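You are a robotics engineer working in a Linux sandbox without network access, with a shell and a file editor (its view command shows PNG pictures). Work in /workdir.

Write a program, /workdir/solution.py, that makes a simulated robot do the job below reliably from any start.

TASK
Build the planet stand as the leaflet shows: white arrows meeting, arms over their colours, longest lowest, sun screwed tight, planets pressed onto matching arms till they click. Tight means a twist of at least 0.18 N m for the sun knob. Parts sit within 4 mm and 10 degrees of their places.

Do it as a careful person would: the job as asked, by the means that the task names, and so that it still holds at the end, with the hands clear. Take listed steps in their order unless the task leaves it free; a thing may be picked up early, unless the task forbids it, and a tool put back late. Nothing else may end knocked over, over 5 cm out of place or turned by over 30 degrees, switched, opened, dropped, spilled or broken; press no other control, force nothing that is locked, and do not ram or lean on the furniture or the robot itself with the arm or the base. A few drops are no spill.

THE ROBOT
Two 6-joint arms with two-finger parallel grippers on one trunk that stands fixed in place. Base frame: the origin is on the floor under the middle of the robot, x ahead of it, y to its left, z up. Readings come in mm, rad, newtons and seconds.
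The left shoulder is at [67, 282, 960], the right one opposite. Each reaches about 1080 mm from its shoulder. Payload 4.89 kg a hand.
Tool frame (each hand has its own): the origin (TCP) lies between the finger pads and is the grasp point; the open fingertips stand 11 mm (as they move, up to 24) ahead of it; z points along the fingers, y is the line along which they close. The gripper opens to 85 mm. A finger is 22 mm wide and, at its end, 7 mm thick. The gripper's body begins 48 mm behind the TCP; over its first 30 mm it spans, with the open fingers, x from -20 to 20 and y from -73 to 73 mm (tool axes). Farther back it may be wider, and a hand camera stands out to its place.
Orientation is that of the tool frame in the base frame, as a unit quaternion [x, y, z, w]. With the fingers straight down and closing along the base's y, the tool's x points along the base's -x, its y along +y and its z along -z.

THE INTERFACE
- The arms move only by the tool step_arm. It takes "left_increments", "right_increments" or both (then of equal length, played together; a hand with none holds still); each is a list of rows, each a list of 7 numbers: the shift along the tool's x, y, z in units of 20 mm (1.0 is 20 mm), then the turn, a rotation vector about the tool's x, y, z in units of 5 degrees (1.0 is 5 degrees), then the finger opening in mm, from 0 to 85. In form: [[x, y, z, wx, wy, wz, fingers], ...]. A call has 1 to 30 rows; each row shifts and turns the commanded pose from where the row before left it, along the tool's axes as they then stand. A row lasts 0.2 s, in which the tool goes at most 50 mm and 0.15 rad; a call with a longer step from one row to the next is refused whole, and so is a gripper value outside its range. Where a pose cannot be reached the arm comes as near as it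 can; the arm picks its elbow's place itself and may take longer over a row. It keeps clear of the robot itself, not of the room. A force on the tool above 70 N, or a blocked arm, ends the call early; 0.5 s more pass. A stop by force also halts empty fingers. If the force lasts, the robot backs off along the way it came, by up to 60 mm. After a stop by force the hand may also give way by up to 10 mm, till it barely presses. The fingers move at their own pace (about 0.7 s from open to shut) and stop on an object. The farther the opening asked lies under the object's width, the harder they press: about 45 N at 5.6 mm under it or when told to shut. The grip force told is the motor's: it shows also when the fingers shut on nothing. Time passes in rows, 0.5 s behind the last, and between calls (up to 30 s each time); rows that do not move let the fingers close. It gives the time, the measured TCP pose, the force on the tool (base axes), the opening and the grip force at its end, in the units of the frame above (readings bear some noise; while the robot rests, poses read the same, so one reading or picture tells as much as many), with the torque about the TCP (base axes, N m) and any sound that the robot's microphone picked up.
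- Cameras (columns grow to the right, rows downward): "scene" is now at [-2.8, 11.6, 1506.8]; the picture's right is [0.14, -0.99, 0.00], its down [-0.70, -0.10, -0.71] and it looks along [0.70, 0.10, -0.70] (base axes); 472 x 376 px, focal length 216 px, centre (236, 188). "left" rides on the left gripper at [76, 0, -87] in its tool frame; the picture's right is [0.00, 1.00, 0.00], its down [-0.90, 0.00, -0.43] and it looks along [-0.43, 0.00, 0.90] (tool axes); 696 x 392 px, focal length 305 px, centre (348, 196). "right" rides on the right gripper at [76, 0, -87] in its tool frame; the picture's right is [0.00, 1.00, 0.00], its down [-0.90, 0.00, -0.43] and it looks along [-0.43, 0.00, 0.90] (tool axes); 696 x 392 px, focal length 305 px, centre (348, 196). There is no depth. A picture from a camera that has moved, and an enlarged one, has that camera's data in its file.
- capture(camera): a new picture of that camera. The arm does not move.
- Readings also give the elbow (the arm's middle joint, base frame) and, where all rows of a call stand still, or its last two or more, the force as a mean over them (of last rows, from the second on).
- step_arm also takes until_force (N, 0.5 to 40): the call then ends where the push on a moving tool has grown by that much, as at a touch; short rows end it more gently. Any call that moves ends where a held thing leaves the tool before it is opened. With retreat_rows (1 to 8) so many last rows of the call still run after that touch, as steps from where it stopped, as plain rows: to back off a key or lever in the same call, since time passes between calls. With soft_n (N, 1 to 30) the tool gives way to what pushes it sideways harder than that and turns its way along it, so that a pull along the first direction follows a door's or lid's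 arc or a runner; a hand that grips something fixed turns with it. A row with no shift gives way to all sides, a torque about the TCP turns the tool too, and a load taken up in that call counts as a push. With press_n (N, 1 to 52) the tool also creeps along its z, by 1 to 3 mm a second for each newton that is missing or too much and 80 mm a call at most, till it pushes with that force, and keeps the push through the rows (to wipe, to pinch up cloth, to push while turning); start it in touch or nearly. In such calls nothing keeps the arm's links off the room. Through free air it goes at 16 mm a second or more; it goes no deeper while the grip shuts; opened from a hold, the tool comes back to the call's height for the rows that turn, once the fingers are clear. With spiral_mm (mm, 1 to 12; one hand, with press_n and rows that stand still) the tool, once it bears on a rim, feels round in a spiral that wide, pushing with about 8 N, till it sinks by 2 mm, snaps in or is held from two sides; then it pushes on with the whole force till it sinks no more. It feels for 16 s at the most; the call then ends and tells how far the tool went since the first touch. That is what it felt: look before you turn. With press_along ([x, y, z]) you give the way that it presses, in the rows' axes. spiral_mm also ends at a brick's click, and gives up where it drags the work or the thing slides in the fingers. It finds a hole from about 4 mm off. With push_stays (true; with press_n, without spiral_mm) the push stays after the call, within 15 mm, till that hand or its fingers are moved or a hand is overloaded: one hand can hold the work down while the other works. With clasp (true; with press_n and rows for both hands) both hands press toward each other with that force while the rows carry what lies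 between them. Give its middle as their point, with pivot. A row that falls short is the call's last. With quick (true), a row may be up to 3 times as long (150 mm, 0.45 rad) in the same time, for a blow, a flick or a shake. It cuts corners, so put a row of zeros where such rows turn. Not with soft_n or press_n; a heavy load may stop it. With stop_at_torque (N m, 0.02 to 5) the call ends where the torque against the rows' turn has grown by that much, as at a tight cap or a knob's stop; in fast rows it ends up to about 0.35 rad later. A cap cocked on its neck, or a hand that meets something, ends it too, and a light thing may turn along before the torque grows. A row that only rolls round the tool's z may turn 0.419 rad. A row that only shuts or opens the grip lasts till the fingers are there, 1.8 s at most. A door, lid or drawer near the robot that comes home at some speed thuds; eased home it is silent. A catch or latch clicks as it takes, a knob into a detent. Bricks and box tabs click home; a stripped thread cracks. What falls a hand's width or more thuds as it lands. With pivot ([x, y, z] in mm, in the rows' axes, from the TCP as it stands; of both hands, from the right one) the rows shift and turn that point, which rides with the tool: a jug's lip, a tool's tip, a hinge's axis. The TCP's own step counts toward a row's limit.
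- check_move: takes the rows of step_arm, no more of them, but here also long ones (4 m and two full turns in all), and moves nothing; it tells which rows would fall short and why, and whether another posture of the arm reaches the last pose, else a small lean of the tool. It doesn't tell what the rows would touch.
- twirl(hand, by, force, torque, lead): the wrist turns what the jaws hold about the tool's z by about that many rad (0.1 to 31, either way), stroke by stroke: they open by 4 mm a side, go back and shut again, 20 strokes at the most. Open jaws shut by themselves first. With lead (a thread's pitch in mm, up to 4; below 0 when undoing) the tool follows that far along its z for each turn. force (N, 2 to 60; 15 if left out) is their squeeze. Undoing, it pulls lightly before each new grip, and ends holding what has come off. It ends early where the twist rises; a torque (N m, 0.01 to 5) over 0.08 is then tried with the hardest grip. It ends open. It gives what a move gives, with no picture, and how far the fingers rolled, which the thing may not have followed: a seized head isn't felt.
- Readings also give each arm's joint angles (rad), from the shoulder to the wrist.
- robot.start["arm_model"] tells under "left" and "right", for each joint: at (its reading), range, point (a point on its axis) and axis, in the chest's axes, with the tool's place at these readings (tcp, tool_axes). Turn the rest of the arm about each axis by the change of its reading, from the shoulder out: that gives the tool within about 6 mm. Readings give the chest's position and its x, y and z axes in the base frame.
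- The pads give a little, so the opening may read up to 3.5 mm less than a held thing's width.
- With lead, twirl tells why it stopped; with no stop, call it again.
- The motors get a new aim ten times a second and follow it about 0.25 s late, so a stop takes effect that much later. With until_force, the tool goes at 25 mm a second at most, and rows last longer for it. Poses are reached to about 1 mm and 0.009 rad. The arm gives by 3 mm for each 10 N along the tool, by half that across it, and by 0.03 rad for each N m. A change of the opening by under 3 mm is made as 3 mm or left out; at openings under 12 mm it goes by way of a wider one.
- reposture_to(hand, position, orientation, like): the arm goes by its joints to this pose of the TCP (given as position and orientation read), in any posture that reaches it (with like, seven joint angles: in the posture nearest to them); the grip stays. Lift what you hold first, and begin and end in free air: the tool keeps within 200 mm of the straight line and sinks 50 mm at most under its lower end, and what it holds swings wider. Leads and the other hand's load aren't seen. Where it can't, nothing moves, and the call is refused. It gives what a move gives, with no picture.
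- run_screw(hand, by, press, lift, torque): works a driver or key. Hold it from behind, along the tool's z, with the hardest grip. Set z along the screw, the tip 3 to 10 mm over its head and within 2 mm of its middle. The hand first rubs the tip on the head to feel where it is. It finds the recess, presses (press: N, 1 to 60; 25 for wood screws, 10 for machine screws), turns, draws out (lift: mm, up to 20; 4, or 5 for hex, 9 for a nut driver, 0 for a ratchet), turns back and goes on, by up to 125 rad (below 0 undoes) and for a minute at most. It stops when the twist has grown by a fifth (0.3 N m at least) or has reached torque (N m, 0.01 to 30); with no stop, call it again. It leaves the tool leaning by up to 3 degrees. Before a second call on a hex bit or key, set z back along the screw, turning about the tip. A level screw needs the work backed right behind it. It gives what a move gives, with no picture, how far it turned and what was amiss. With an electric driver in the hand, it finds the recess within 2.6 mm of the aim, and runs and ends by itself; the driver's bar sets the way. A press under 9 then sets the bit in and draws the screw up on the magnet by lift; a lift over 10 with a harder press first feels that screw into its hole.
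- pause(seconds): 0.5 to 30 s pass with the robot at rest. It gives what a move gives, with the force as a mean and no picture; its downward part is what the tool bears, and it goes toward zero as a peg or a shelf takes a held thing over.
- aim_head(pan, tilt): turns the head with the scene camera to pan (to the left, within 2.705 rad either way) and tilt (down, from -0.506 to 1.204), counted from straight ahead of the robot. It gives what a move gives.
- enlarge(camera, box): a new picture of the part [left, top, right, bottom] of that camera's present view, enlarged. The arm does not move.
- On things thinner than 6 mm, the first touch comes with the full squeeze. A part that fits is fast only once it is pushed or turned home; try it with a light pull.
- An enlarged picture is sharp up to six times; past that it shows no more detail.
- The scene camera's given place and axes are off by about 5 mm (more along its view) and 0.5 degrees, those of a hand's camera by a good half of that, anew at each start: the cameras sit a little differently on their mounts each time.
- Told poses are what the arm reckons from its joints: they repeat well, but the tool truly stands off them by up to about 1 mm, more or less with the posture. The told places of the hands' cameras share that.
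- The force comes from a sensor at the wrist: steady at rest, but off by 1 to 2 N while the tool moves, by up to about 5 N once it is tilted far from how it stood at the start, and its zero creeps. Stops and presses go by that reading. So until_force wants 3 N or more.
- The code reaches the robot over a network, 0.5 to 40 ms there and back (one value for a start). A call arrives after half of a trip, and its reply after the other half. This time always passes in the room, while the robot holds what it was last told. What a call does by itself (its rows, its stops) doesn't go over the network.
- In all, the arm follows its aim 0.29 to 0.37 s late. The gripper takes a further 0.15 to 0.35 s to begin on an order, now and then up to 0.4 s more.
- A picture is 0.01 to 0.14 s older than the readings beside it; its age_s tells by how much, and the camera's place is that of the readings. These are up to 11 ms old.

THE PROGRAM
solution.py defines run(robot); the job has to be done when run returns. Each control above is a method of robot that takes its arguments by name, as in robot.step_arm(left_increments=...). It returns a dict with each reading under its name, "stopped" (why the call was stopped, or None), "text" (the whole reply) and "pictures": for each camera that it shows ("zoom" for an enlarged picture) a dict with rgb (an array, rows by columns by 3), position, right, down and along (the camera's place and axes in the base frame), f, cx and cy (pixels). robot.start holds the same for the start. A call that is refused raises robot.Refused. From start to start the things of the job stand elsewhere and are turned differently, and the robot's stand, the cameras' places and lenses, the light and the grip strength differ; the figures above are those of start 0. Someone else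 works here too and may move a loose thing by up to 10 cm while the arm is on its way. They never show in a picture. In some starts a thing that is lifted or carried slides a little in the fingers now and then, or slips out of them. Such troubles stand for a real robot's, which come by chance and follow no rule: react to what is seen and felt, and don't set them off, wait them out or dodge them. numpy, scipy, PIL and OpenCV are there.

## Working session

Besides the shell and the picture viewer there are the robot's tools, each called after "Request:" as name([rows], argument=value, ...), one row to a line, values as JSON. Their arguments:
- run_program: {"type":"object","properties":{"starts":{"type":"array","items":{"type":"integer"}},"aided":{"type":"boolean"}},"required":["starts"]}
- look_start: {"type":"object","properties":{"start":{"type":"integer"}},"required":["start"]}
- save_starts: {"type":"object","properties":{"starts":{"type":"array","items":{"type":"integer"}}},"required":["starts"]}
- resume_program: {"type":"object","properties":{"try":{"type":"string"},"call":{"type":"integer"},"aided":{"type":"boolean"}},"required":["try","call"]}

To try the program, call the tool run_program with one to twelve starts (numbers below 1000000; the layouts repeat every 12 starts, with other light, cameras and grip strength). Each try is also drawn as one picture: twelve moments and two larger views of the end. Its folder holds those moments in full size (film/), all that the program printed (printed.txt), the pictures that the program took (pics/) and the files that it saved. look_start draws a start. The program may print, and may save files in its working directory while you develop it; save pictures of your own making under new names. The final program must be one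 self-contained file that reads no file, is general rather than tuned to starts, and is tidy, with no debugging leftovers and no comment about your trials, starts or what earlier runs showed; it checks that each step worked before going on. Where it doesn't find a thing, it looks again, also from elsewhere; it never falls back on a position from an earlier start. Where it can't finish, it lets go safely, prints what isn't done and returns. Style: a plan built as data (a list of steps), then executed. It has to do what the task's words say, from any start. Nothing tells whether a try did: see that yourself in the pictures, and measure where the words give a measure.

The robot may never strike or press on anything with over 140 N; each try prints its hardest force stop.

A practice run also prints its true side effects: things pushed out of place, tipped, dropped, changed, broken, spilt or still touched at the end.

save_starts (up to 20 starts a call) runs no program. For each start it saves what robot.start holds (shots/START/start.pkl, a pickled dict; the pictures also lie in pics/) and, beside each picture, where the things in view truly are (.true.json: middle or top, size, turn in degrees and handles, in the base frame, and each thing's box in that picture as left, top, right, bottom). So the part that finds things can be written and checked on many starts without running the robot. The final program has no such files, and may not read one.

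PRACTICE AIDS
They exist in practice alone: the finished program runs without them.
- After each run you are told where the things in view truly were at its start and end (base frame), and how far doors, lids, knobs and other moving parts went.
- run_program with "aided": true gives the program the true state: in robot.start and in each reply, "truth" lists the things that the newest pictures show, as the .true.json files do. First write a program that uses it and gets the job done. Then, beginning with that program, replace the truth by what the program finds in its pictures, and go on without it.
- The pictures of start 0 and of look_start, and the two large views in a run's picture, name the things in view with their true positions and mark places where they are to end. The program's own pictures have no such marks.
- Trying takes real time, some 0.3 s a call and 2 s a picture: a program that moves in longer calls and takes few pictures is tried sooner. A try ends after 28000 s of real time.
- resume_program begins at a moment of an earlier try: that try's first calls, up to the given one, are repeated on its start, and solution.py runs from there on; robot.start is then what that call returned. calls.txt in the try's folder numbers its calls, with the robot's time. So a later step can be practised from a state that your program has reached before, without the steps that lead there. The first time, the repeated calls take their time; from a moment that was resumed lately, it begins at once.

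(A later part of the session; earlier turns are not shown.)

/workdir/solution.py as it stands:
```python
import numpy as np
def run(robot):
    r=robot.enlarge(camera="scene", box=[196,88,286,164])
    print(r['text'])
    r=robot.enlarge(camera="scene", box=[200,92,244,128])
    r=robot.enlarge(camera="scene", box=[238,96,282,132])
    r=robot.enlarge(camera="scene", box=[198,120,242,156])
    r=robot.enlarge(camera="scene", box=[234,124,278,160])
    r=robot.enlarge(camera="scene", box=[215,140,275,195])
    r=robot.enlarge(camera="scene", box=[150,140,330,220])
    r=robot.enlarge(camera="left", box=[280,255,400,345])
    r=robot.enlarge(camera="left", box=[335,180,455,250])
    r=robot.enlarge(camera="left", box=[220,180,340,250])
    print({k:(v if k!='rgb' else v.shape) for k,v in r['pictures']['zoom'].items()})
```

View /workdir/runs/003_start0/film.png

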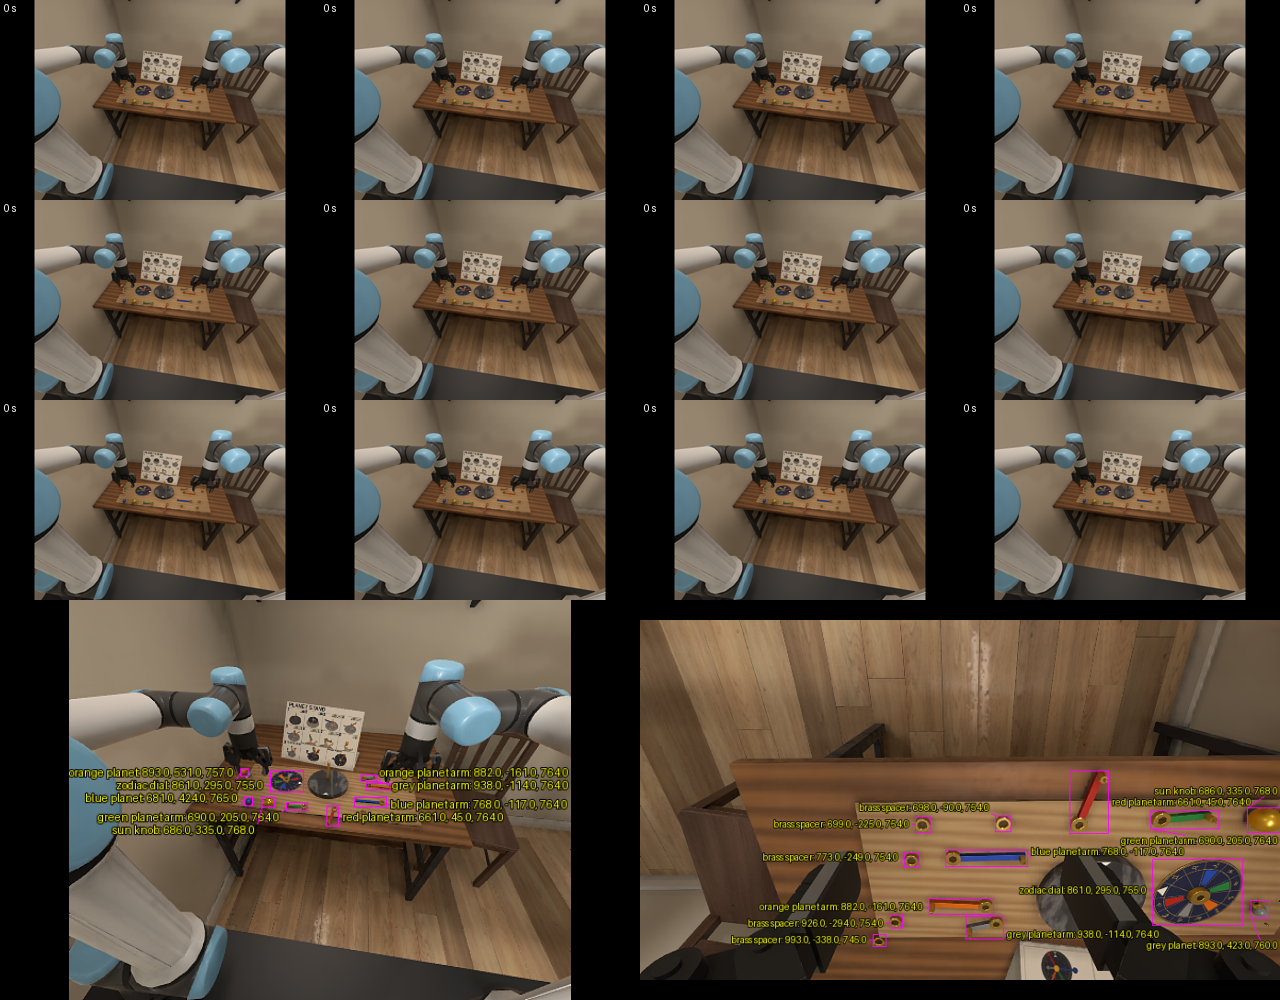

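View /workdir/runs/003_start0/pics/001_zoom.png

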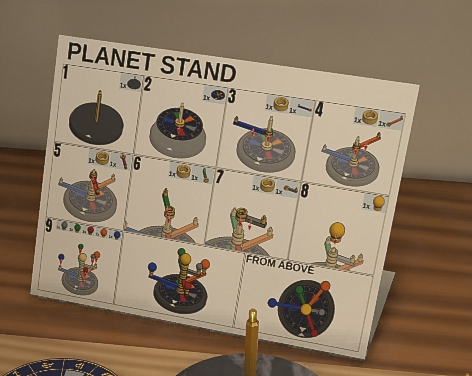

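```bash
cd /workdir; cat > mont.py <<'EOF'
import sys,cv2,numpy as np
def mont(files,out,cols=2,scale=1.0,label=True):
    ims=[]
    for f in files:
        im=cv2.imread(f) if isinstance(f,str) else f
        if scale!=1: im=cv2.resize(im,None,fx=scale,fy=scale,interpolation=cv2.INTER_AREA if scale<1 else cv2.INTER_CUBIC)
        im=im.copy()
        if label and isinstance(f,str): cv2.putText(im,f.split('/')[-1][:-4],(3,12),0,0.4,(0,255,255),1)
        ims.append(im)
    h=max(i.shape[0] for i in ims); w=max(i.shape[1] for i in ims)
    rows=(len(ims)+cols-1)//cols
    M=np.zeros((rows*h,cols*w,3),np.uint8)
    for k,i in enumerate(ims): M[k//cols*h:k//cols*h+i.shape[0],k%cols*w:k%cols*w+i.shape[1]]=i
    cv2.imwrite(out,M)
if __name__=='__main__':
    mont(sys.argv[4:],sys.argv[1],int(sys.argv[2]),float(sys.argv[3]))
EOF
mkdir -p v; P=runs/003_start0/pics; python3 mont.py v/a.png 2 1.4 $P/00[2345]_zoom.png; python3 mont.py v/b.png 2 1 $P/00[6789]_zoom.png $P/010_zoom.png
```

```text
(no output)
```

View /workdir/v/a.png

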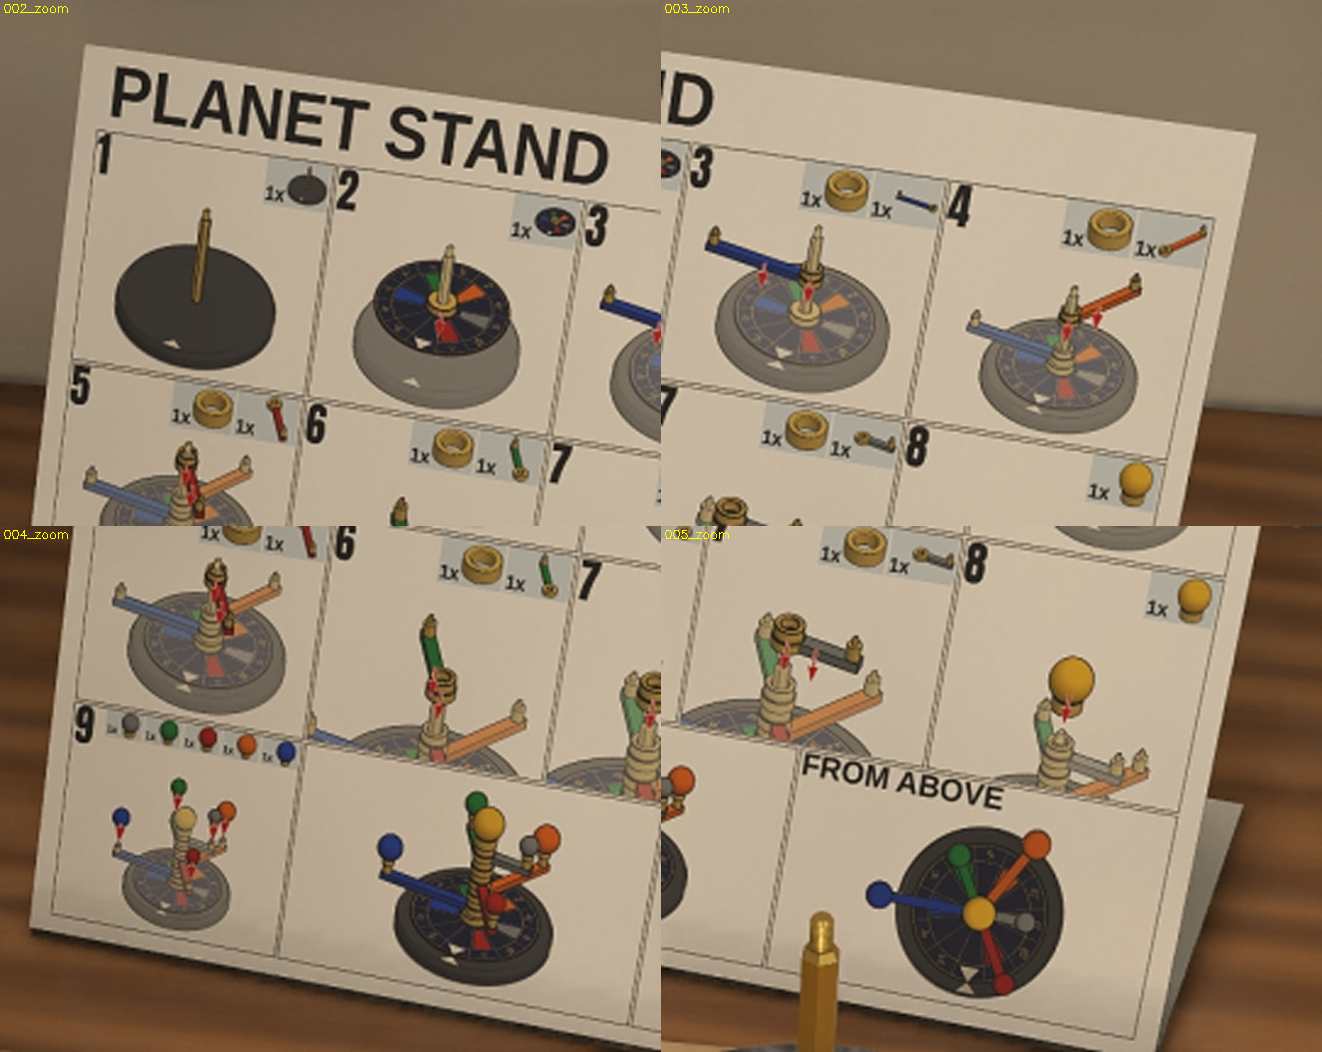

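View /workdir/v/b.png

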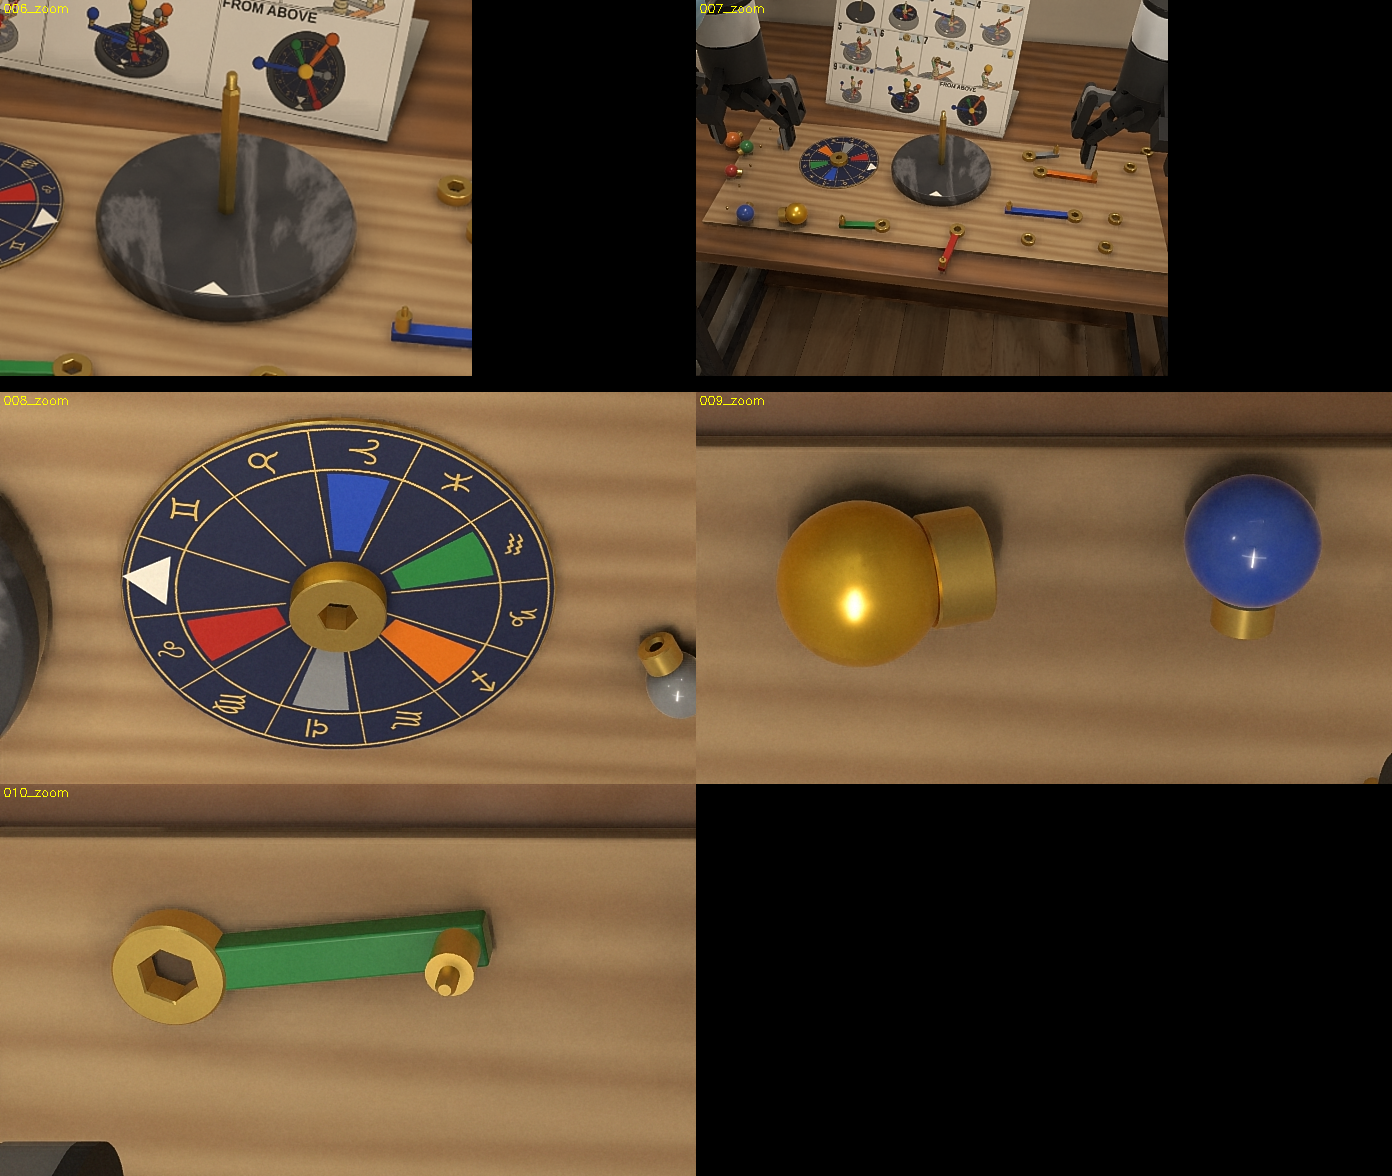

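```bash
cd /workdir; python3 - <<'EOF'
import pickle,cv2,numpy as np
from mont import mont
L=[];S=[]
for s in range(12):
    d=pickle.load(open(f'shots/{s}/start.pkl','rb'))
    L.append(d['pictures']['left']['rgb'][:,:,::-1].copy())
    S.append(d['pictures']['scene']['rgb'][60:260,90:390,::-1].copy())
    print(s,d['left_position'],d['right_position'],d['head pan, tilt'],d['chest position'],[round(d['pictures'][c]['f'],1) for c in ('scene','left','right')],d['pictures']['scene']['position'])
mont(L,'v/a.png',3,0.75); mont(S,'v/b.png',3,1.6)
EOF
```

```text
0 [565.2, 310.5, 1038.4] [536.4, -162.2, 1079.4] [0.138, 0.782] [-0.0, 0.0, 959.9] [215.6, 304.8, 304.8] [  -2.8   11.6 1506.8]
1 [640.2, 260.2, 996.0] [589.5, -216.4, 1048.2] [0.03, 0.759] [0.1, 0.0, 959.9] [200.5, 304.8, 304.8] [-1.0000e+00  2.6000e+00  1.5088e+03]
2 [598.6, 192.5, 1099.6] [619.9, -211.9, 1021.3] [0.007, 0.756] [0.2, 0.1, 960.0] [216.5, 304.8, 304.8] [-8.0000e-01  7.0000e-01  1.5091e+03]
3 [618.6, 403.5, 1076.0] [546.5, -124.9, 1041.9] [0.138, 0.766] [0.1, 0.2, 959.9] [220.3, 304.8, 304.8] [  -2.1   11.7 1508.2]
4 [640.9, 336.7, 997.4] [669.3, -202.4, 1015.7] [0.117, 0.775] [-0.3, 0.1, 960.1] [186.9, 304.8, 304.8] [  -2.3    9.8 1507.3]
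5 [524.4, 315.1, 1098.7] [402.6, -594.9, 1008.1] [0.075, 0.764] [-0.1, -0.0, 959.9] [183.7, 304.8, 304.8] [-1.4000e+00  6.4000e+00  1.5084e+03]
6 [577.1, 295.3, 1019.3] [644.9, -137.0, 1019.2] [0.119, 0.759] [-0.2, 0.0, 960.0] [203.6, 304.8, 304.8] [-1.5000e+00  1.0100e+01  1.5088e+03]
7 [638.2, 338.7, 1067.4] [535.4, -167.9, 1098.7] [0.113, 0.777] [-0.0, -0.0, 959.7] [199.9, 304.8, 304.8] [  -2.3    9.7 1507.3]
8 [608.6, 383.9, 1007.7] [577.2, -136.6, 1048.1] [0.141, 0.661] [-0.1, 0.1, 960.0] [241.0, 304.8, 304.8] [   2.3   12.5 1517.4]
9 [513.5, 224.8, 1086.2] [622.6, -265.2, 1059.7] [-0.042, 0.782] [0.1, 0.0, 960.0] [195.5, 304.8, 304.8] [  -2.1   -3.5 1506.8]
10 [528.7, 185.7, 1094.7] [534.5, -169.3, 1098.5] [-0.12, 0.565] [-0.2, 0.0, 960.0] [208.7, 304.8, 304.8] [   5.7  -11.2 1526.1]
11 [591.2, 370.7, 1075.3] [553.2, -88.0, 1076.2] [0.072, 0.77] [0.2, -0.0, 959.9] [196.6, 304.8, 304.8] [  -1.7    6.  1507.8]
```

View /workdir/v/a.png

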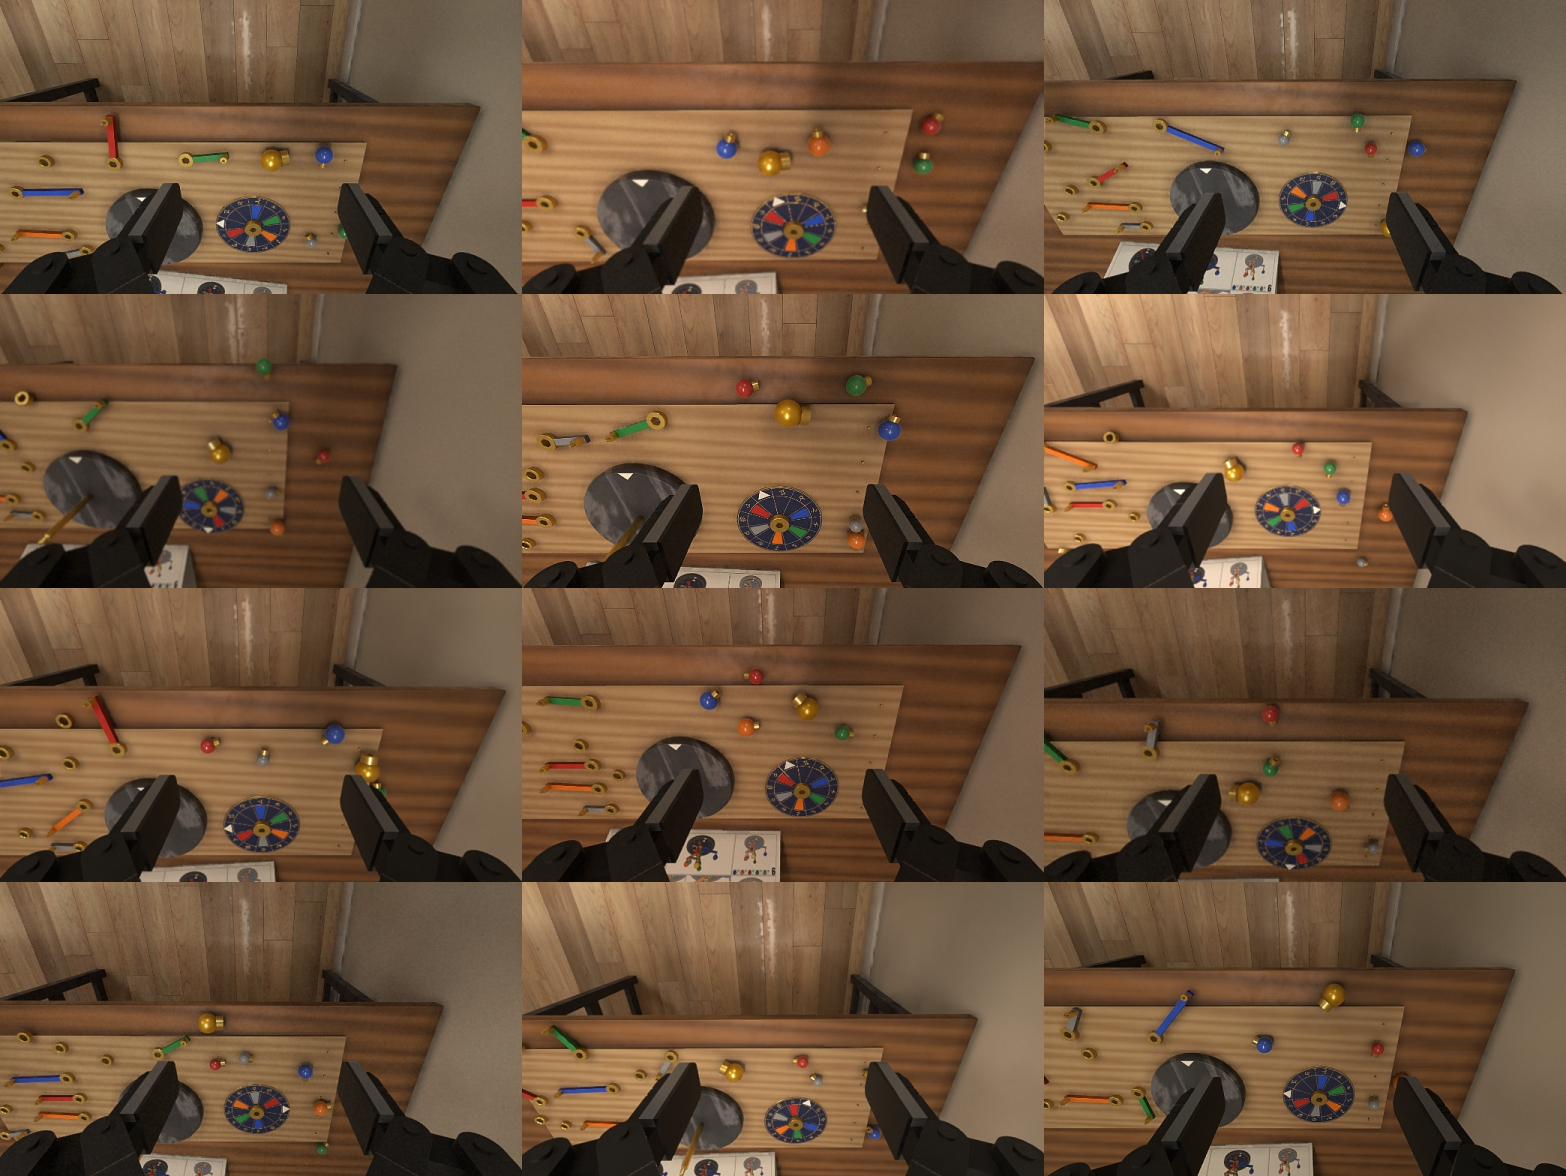

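View /workdir/v/b.png

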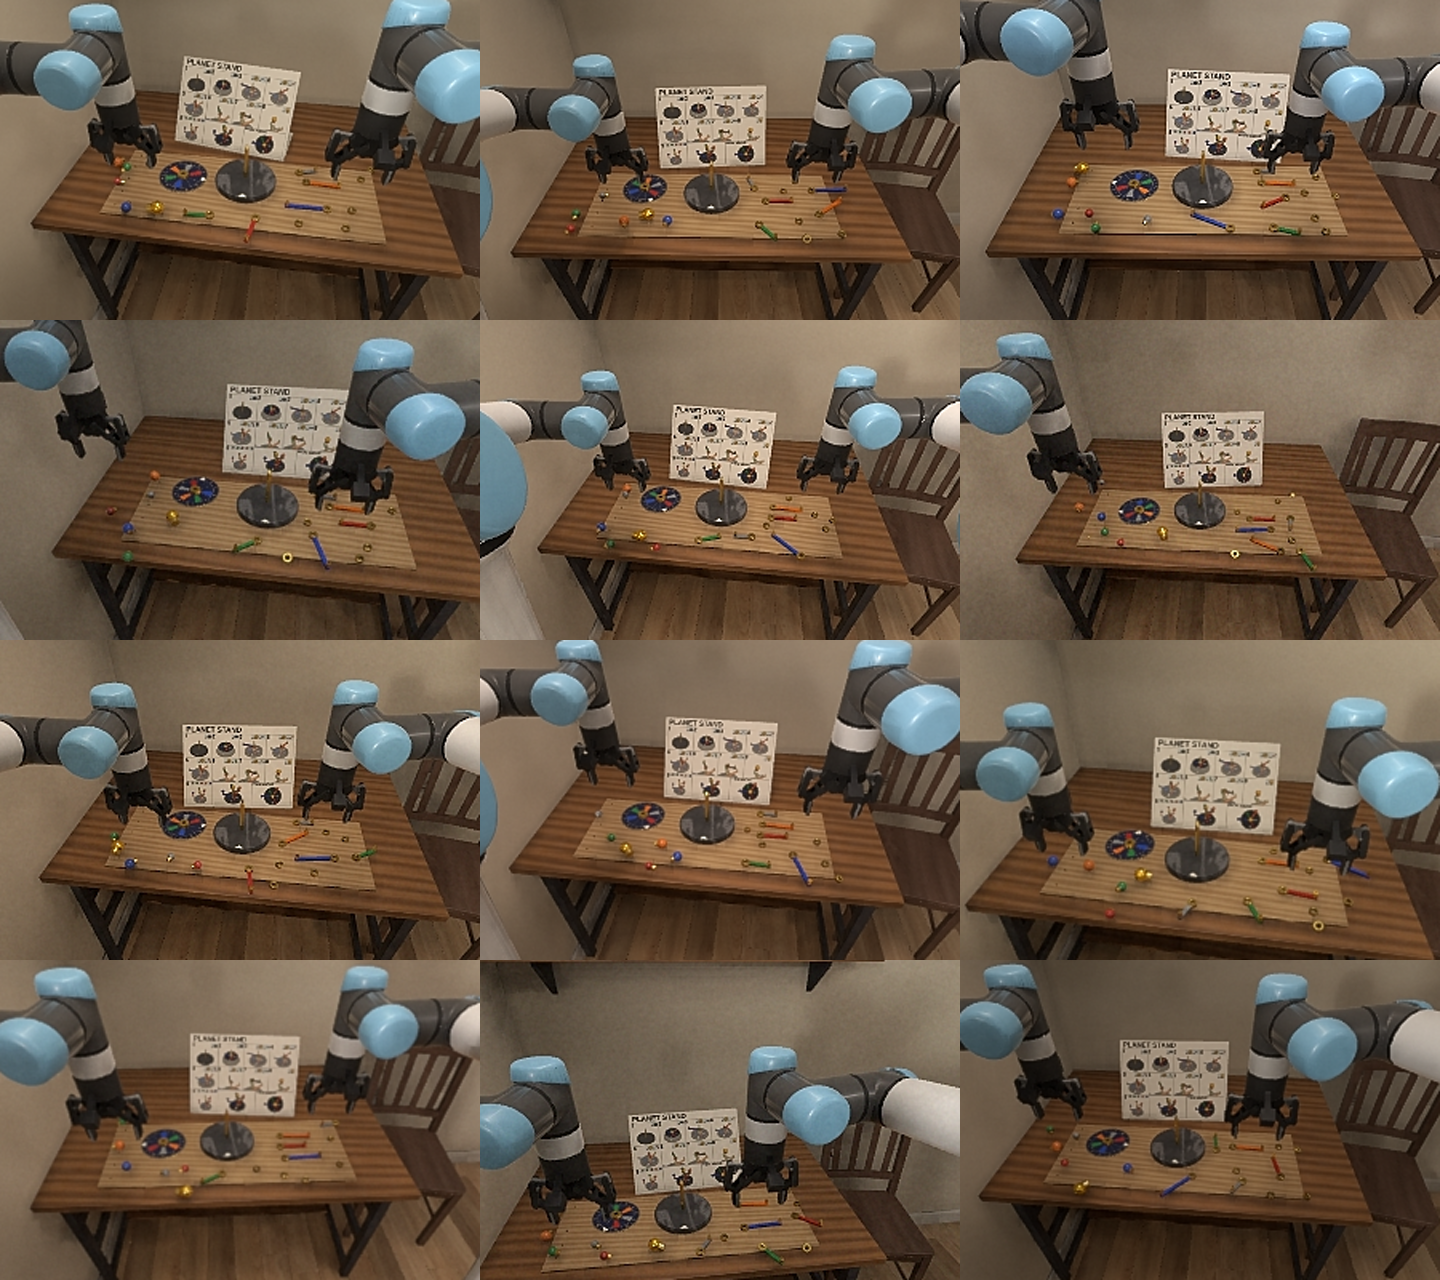

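Request:
save_starts(starts=[12,13,24,25,14,15,16,17])

```text
shots/12: start.pkl, pics/000_scene.true.json, pics/000_right.true.json, pics/000_left.true.json
shots/13: start.pkl, pics/000_scene.true.json, pics/000_right.true.json, pics/000_left.true.json
shots/24: start.pkl, pics/000_scene.true.json, pics/000_right.true.json, pics/000_left.true.json
shots/25: start.pkl, pics/000_scene.true.json, pics/000_right.true.json, pics/000_left.true.json
shots/14: start.pkl, pics/000_scene.true.json, pics/000_right.true.json, pics/000_left.true.json
shots/15: start.pkl, pics/000_scene.true.json, pics/000_right.true.json, pics/000_left.true.json
shots/16: start.pkl, pics/000_scene.true.json, pics/000_right.true.json, pics/000_left.true.json
shots/17: start.pkl, pics/000_scene.true.json, pics/000_right.true.json, pics/000_left.true.json
```

```bash
cd /workdir; python3 - <<'EOF'
import json,glob,pickle
for s in (0,12,24,1,13,25):
    seen={}
    for c in ['scene','left','right']:
        for t in json.load(open(f'shots/{s}/pics/000_{c}.true.json'))['things']:
            seen[(t['name'],tuple(t['centre']))]=t
    d=pickle.load(open(f'shots/{s}/start.pkl','rb'))
    print('---',s,d['left_position'],d['right_position'])
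    print('; '.join(f"{t['name']} {t['centre']} {t['yaw']}" for k,t in sorted(seen.items())[:6]))
EOF
```

```text
--- 0 [565.2, 310.5, 1038.4] [536.4, -162.2, 1079.4]
blue planet [681.0, 424.0, 765.0] -90.0; blue planet arm [768.0, -117.0, 764.0] 91.0; brass spacer [698.0, -90.0, 754.0] 161.0; brass spacer [699.0, -225.0, 754.0] 130.0; brass spacer [773.0, -249.0, 754.0] 114.0; brass spacer [926.0, -294.0, 754.0] 18.0
--- 12 [646.5, 293.5, 1089.2] [599.9, -126.7, 1081.5]
blue planet [681.0, 424.0, 765.0] -90.0; blue planet arm [768.0, -118.0, 764.0] 91.0; brass spacer [698.0, -90.0, 754.0] 161.0; brass spacer [699.0, -225.0, 754.0] 130.0; brass spacer [773.0, -249.0, 754.0] 114.0; brass spacer [926.0, -294.0, 754.0] 18.0
--- 24 [591.4, 325.9, 1020.0] [545.7, -127.2, 1070.0]
blue planet [681.0, 424.0, 765.0] -90.0; blue planet arm [768.0, -118.0, 764.0] 91.0; brass spacer [698.0, -90.0, 754.0] 161.0; brass spacer [699.0, -225.0, 754.0] 130.0; brass spacer [773.0, -249.0, 754.0] 114.0; brass spacer [926.0, -294.0, 754.0] 18.0
--- 1 [640.2, 260.2, 996.0] [589.5, -216.4, 1048.2]
blue planet [712.0, 176.0, 765.0] -17.0; blue planet arm [887.0, -384.0, 764.0] -86.0; brass spacer [656.0, -266.0, 752.0] 69.0; brass spacer [676.0, -380.0, 754.0] -108.0; brass spacer [729.0, -254.0, 754.0] -7.0; brass spacer [880.0, -224.0, 754.0] -90.0
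--- 13 [572.0, 309.2, 1057.6] [632.3, -236.5, 1017.5]
blue planet [712.0, 176.0, 765.0] -17.0; blue planet arm [887.0, -384.0, 764.0] -86.0; brass spacer [656.0, -266.0, 752.0] 69.0; brass spacer [676.0, -380.0, 754.0] -108.0; brass spacer [729.0, -254.0, 754.0] -7.0; brass spacer [880.0, -224.0, 754.0] -90.0
--- 25 [577.3, 316.7, 1008.8] [627.2, -241.0, 1077.7]
blue planet [712.0, 176.0, 765.0] -17.0; blue planet arm [887.0, -384.0, 764.0] -86.0; brass spacer [656.0, -266.0, 752.0] 69.0; brass spacer [676.0, -380.0, 754.0] -108.0; brass spacer [729.0, -254.0, 754.0] -7.0; brass spacer [880.0, -224.0, 754.0] -90.0
```

```bash
cd /workdir; mkdir -p dev; cat > dev/lib0.py <<'EOF'
import numpy as np, cv2, pickle, time, os
from scipy.spatial.transform import Rotation as Rot
def rz(d): return Rot.from_euler('z',d,degrees=True).as_matrix()
def ry(d): return Rot.from_euler('y',d,degrees=True).as_matrix()
def rx(d): return Rot.from_euler('x',d,degrees=True).as_matrix()
DOWN=np.diag([-1.,1,-1])
def tool(yaw=0,tilt=0,side=0):
    "yaw about vertical; tilt>0: fingers lean away from the camera side (camera goes lower)"
    return rz(yaw)@ry(-tilt)@rx(side)@DOWN
class R:
    def __init__(s,robot):
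        s.r=robot; s.last=robot.start; s.open={'left':85,'right':85}; s.n=0
    def pose(s,h): return np.array(s.last[h+'_position'],float),Rot.from_quat(s.last[h+'_orientation']).as_matrix()
    def rows(s,h,p,Rm,step=40,astep=0.13,p0=None,R0=None):
        if p0 is None: p0,R0=s.pose(h)
        p=np.array(p,float)
        rv=Rot.from_matrix(R0.T@Rm).as_rotvec()
        n=max(1,int(np.ceil(max(np.linalg.norm(p-p0)/step,np.linalg.norm(rv)/astep))))
        out=[];Rc=R0
        for i in range(n):
            out.append([*(Rc.T@(p-p0)/n/20),*(np.degrees(rv)/n/5),s.open[h]])
            Rc=Rc@Rot.from_rotvec(rv/n).as_matrix()
        return [[float(x) for x in r] for r in out]
    def go(s,h,p,Rm=None,step=40,astep=0.13,**kw):
        if Rm is None: Rm=s.pose(h)[1]
        rows=s.rows(h,p,Rm,step,astep)
        for i in range(0,len(rows),30):
            s.last=s.r.step_arm(**{h+'_increments':rows[i:i+30]},**kw)
            if s.last['stopped']: break
        q,Rq=s.pose(h)
        print('go',h,np.round(p,1),'err',np.round(q-p,1),np.round(np.degrees(Rot.from_matrix(Rq@Rm.T).as_rotvec()),2),'F',s.last[h+'_contact_force'],'w',s.last[h+'_width'],'stop',s.last['stopped'],'t',s.last['time_s'],s.last.get('sound',''))
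        return s.last
    def grip(s,h,w,n=1):
        s.open[h]=w
        s.last=s.r.step_arm(**{h+'_increments':[[0,0,0,0,0,0,w]]*n})
        print('grip',w,s.last[h+'_width'],s.last[h+'_grasp_force'],s.last[h+'_contact_force'],s.last['time_s'])
    def save(s,pic,name,h=None):
        d=dict(pic); d['state']={k:v for k,v in s.last.items() if k not in('pictures','text')}
        pickle.dump(d,open(f'p_{name}.pkl','wb'))
    def cap(s,c,name=None):
        r=s.r.capture(camera=c); p=r['pictures'][c]; s.cam=getattr(s,'cam',{}); s.cam[c]=p
        if name: s.save(p,name)
        return p
    def zoom(s,c,P,size,name=None):
        p=s.cap(c); d=np.array(P)-p['position']; z=d@p['along']
        u=p['cx']+p['f']*(d@p['right'])/z; v=p['cy']+p['f']*(d@p['down'])/z
        H,W=p['rgb'].shape[:2]
        hh=max(size/2*p['f']/z,H/12); hw=hh*W/H
        u=np.clip(u,hw,W-hw); v=np.clip(v,hh,H-hh)
        r=s.r.enlarge(camera=c,box=[int(u-hw),int(v-hh),int(u+hw),int(v+hh)]); q=r['pictures']['zoom']
        if name: s.save(q,name)
        return q
    def lookat(s,h,P,dist,yaw,tilt,off=0):
        Rm=tool(yaw,tilt); al=Rm@np.array([-0.43,0,0.903])
        cam=np.array(P)-dist*al
        return s.go(h,cam-Rm@np.array([76,0,-87.]),Rm)
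EOF
cat > dev/e1.py <<'EOF'
def run(robot):
    b=R(robot)
    print(os.getcwd())
    b.go('right',[560,-330,1050],tool(0,0))
    print(b.last['text']); print(b.last.keys())
    b.go('left',[700,90,1000],tool(0,30))
    b.cap('left')
    b.go('left',[850,90,1020],tool(0,40))
    p=b.cap('left')
    for bx in ([240,40,356,106],[340,40,456,106],[240,100,356,166],[340,100,456,166],[240,160,356,226],[340,160,456,226]):
        pass
    for z in (930,860,800):
        for y in (190,110,30,-50):
            b.zoom('left',[1060+(z-740)*0.3,y,z],100)
    b.go('left',[700,90,1000],tool(0,30))
    b.lookat('left',[830,85,830],260,0,30)
    b.cap('left')
    b.zoom('left',[830,85,870],60)
    b.zoom('left',[830,85,780],60)
    b.go('left',[700,90,1000],tool(0,30))
    b.go('left',[600,300,1000],tool(0,0))
    b.lookat('right',[698,-90,754],220,0,0)
    b.cap('right'); b.zoom('right',[698,-90,754],30)
    b.lookat('right',[698,-90,754],200,0,-25)
    b.cap('right'); b.zoom('right',[698,-90,754],30)
EOF
cat dev/lib0.py dev/e1.py > solution.py
```

```text
(no output)
```

Request:
run_program(starts=[0], aided=true)

```text
start 0: the program ran to its end; ended at 16 s after 46 calls; force stops 0; side effects: none; picture: runs/005_start0/film.png
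truly, at the start (base frame, mm): zodiac dial middle [861.0, 295.0, 755.0], turned -8.0 degrees; blue planet arm middle [768.0, -117.0, 764.0], turned 91.0 degrees; brass spacer middle [699.0, -225.0, 754.0], turned 130.0 degrees; orange planet arm middle [882.0, -161.0, 764.0], turned -94.0 degrees; brass spacer middle [993.0, -338.0, 745.0], turned 138.0 degrees; red planet arm middle [661.0, 45.0, 764.0], turned 169.0 degrees; brass spacer middle [926.0, -294.0, 754.0], turned 18.0 degrees; green planet arm middle [690.0, 205.0, 764.0], turned 96.0 degrees; brass spacer middle [698.0, -90.0, 754.0], turned 161.0 degrees; grey planet arm middle [938.0, -114.0, 764.0], turned -75.0 degrees; brass spacer middle [773.0, -249.0, 754.0], turned 114.0 degrees; blue planet middle [681.0, 424.0, 765.0], turned -90.0 degrees; orange planet middle [893.0, 531.0, 757.0], turned 67.0 degrees; green planet middle [862.0, 493.0, 762.0], turned 3.0 degrees; grey planet middle [893.0, 423.0, 760.0], turned -149.0 degrees; sun knob middle [686.0, 335.0, 768.0], turned 95.0 degrees
truly, at the end (base frame, mm): zodiac dial middle [861.0, 295.0, 755.0], turned -8.0 degrees; blue planet arm middle [768.0, -117.0, 764.0], turned 91.0 degrees; brass spacer middle [699.0, -225.0, 754.0], turned 130.0 degrees; orange planet arm middle [882.0, -161.0, 764.0], turned -94.0 degrees; brass spacer middle [993.0, -338.0, 745.0], turned 138.0 degrees; red planet arm middle [661.0, 45.0, 764.0], turned 169.0 degrees; brass spacer middle [926.0, -294.0, 754.0], turned 18.0 degrees; green planet arm middle [690.0, 205.0, 764.0], turned 96.0 degrees; brass spacer middle [698.0, -90.0, 754.0], turned 161.0 degrees; grey planet arm middle [938.0, -114.0, 764.0], turned -75.0 degrees; brass spacer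 middle [773.0, -249.0, 754.0], turned 114.0 degrees; blue planet middle [681.0, 424.0, 765.0], turned -90.0 degrees; grey planet middle [893.0, 423.0, 760.0], turned -149.0 degrees; sun knob middle [686.0, 335.0, 768.0], turned 95.0 degrees; planet stand board middle [820.0, 85.0, 747.0], turned -90.0 degrees; planet stand base middle [860.0, 85.0, 824.0], turned -90.0 degrees
/workdir/runs/005_start0
go right [ 560 -330 1050] err [ 0.1 -0.1  0.4] [ 0.34  0.   -0.11] F [0.2, -0.3, 0.2] w 85.1 stop None t 1.7 
time_s: 1.7
left_position: [565.2, 310.6, 1038.4]
left_orientation: [0.0, 1.0, 0.0, 0.0]
left_contact_force: [0.1, 0.2, -0.2]
left_ft_torque: [-0.02, 0.01, -0.01]
left_width: 85.1
left_grasp_force: 0.1
left_joint angles: [-0.049, 0.051, 0.0, 1.789, 1.84, 1.571, -0.049]
left_elbow: [81.0, 413.9, 1384.0]
right_position: [560.1, -330.1, 1050.4]
right_orientation: [0.001, 1.0, 0.003, 0.0]
right_contact_force: [0.2, -0.3, 0.2]
right_ft_torque: [0.05, 0.04, 0.0]
right_width: 85.1
right_grasp_force: 0.1
right_joint angles: [-0.093, 0.021, 0.0, 1.787, 1.808, 1.566, -0.091]
right_elbow: [69.9, -414.0, 1385.0]
right joints allow a turn about the tool's z of: [3.142, -2.967]
chest position: [-0.0, 0.0, 959.9]
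chest axes: [[1.0, -0.0001, 0.0], [0.0001, 1.0, 0.0], [0.0, 0.0, 1.0]]
head pan, tilt: [0.138, 0.782]
dict_keys(['stopped', 'text', 'time_s', 'left_position', 'left_orientation', 'left_contact_force', 'left_ft_torque', 'left_width', 'left_grasp_force', 'left_joint angles', 'left_elbow', 'right_position', 'right_orientation', 'right_contact_force', 'right_ft_torque', 'right_width', 'right_grasp_force', 'right_joint angles', 'right_elbow', "right joints allow a turn about the tool's z of", 'chest position', 'chest axes', 'head pan, tilt', 'truth', 'pictures'])
go left [ 700   90 1000] err [-0.2  0.  -0.4] [0.   0.09 0.  ] F [-0.2, -2.4, 2.4] w 85.1 stop None t 3.7 
go left [ 850   90 1020] err [-0.4 -0.2  0.9] [-0.15  0.12  0.07] F [0.4, -3.1, 3.1] w 85.1 stop None t 5.2 
go left [ 700   90 1000] err [ 0.3  0.8 -0.8] [ 0.39 -0.49 -0.13] F [0.8, -2.7, 1.9] w 85.1 stop None t 7.3 
go left [725.1  85.  940.1] err [ 0.7 -0.1 -0.2] [-0.22  0.34 -0.06] F [0.2, -2.1, 2.7] w 85.1 stop None t 8.4 
go left [ 700   90 1000] err [-0.7 -0.4 -0.3] [-0.11 -0.16 -0.03] F [0.5, -2.3, 2.0] w 85.1 stop None t 9.6 
go left [ 600  300 1000] err [-0.8 -0.1  0.8] [-0.23 -0.23  0.23] F [0.0, -0.3, 0.2] w 85.1 stop None t 11.4 
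go right [679.4 -90.  865.7] err [-1.   0.3 -1.3] [0.   0.11 0.  ] F [-0.2, -0.7, 0.5] w 85.1 stop None t 14.0 
go right [728.5 -90.  843.1] err [0.3 0.1 1.5] [ 0.   -0.18  0.  ] F [0.0, -0.6, 1.1] w 85.1 stop None t 15.5
```

```bash
cd /workdir; P=runs/005_start0/pics; ls $P/*.png | tr '\n' ' '; Z=($(ls $P/*zoom.png)); python3 mont.py v/a.png 3 0.8 ${Z[@]:0:12}; python3 mont.py v/b.png 2 1 ${Z[@]:12:4} $(ls $P/*left.png | sed -n '2p;3p;16p') $(ls $P/*right.png | tail -1)
```

```text
runs/005_start0/pics/000_left.png runs/005_start0/pics/000_right.png runs/005_start0/pics/000_scene.png runs/005_start0/pics/003_left.png runs/005_start0/pics/006_left.png runs/005_start0/pics/007_left.png runs/005_start0/pics/008_zoom.png runs/005_start0/pics/009_left.png runs/005_start0/pics/010_zoom.png runs/005_start0/pics/011_left.png runs/005_start0/pics/012_zoom.png runs/005_start0/pics/013_left.png runs/005_start0/pics/014_zoom.png runs/005_start0/pics/015_left.png runs/005_start0/pics/016_zoom.png runs/005_start0/pics/017_left.png runs/005_start0/pics/018_zoom.png runs/005_start0/pics/019_left.png runs/005_start0/pics/020_zoom.png runs/005_start0/pics/021_left.png runs/005_start0/pics/022_zoom.png runs/005_start0/pics/023_left.png runs/005_start0/pics/024_zoom.png runs/005_start0/pics/025_left.png runs/005_start0/pics/026_zoom.png runs/005_start0/pics/027_left.png runs/005_start0/pics/028_zoom.png runs/005_start0/pics/029_left.png runs/005_start0/pics/030_zoom.png runs/005_start0/pics/033_left.png runs/005_start0/pics/034_left.png runs/005_start0/pics/035_zoom.png runs/005_start0/pics/036_left.png runs/005_start0/pics/037_zoom.png runs/005_start0/pics/042_right.png runs/005_start0/pics/043_right.png runs/005_start0/pics/044_zoom.png runs/005_start0/pics/046_right.png runs/005_start0/pics/047_right.png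 runs/005_start0/pics/048_zoom.png 
```

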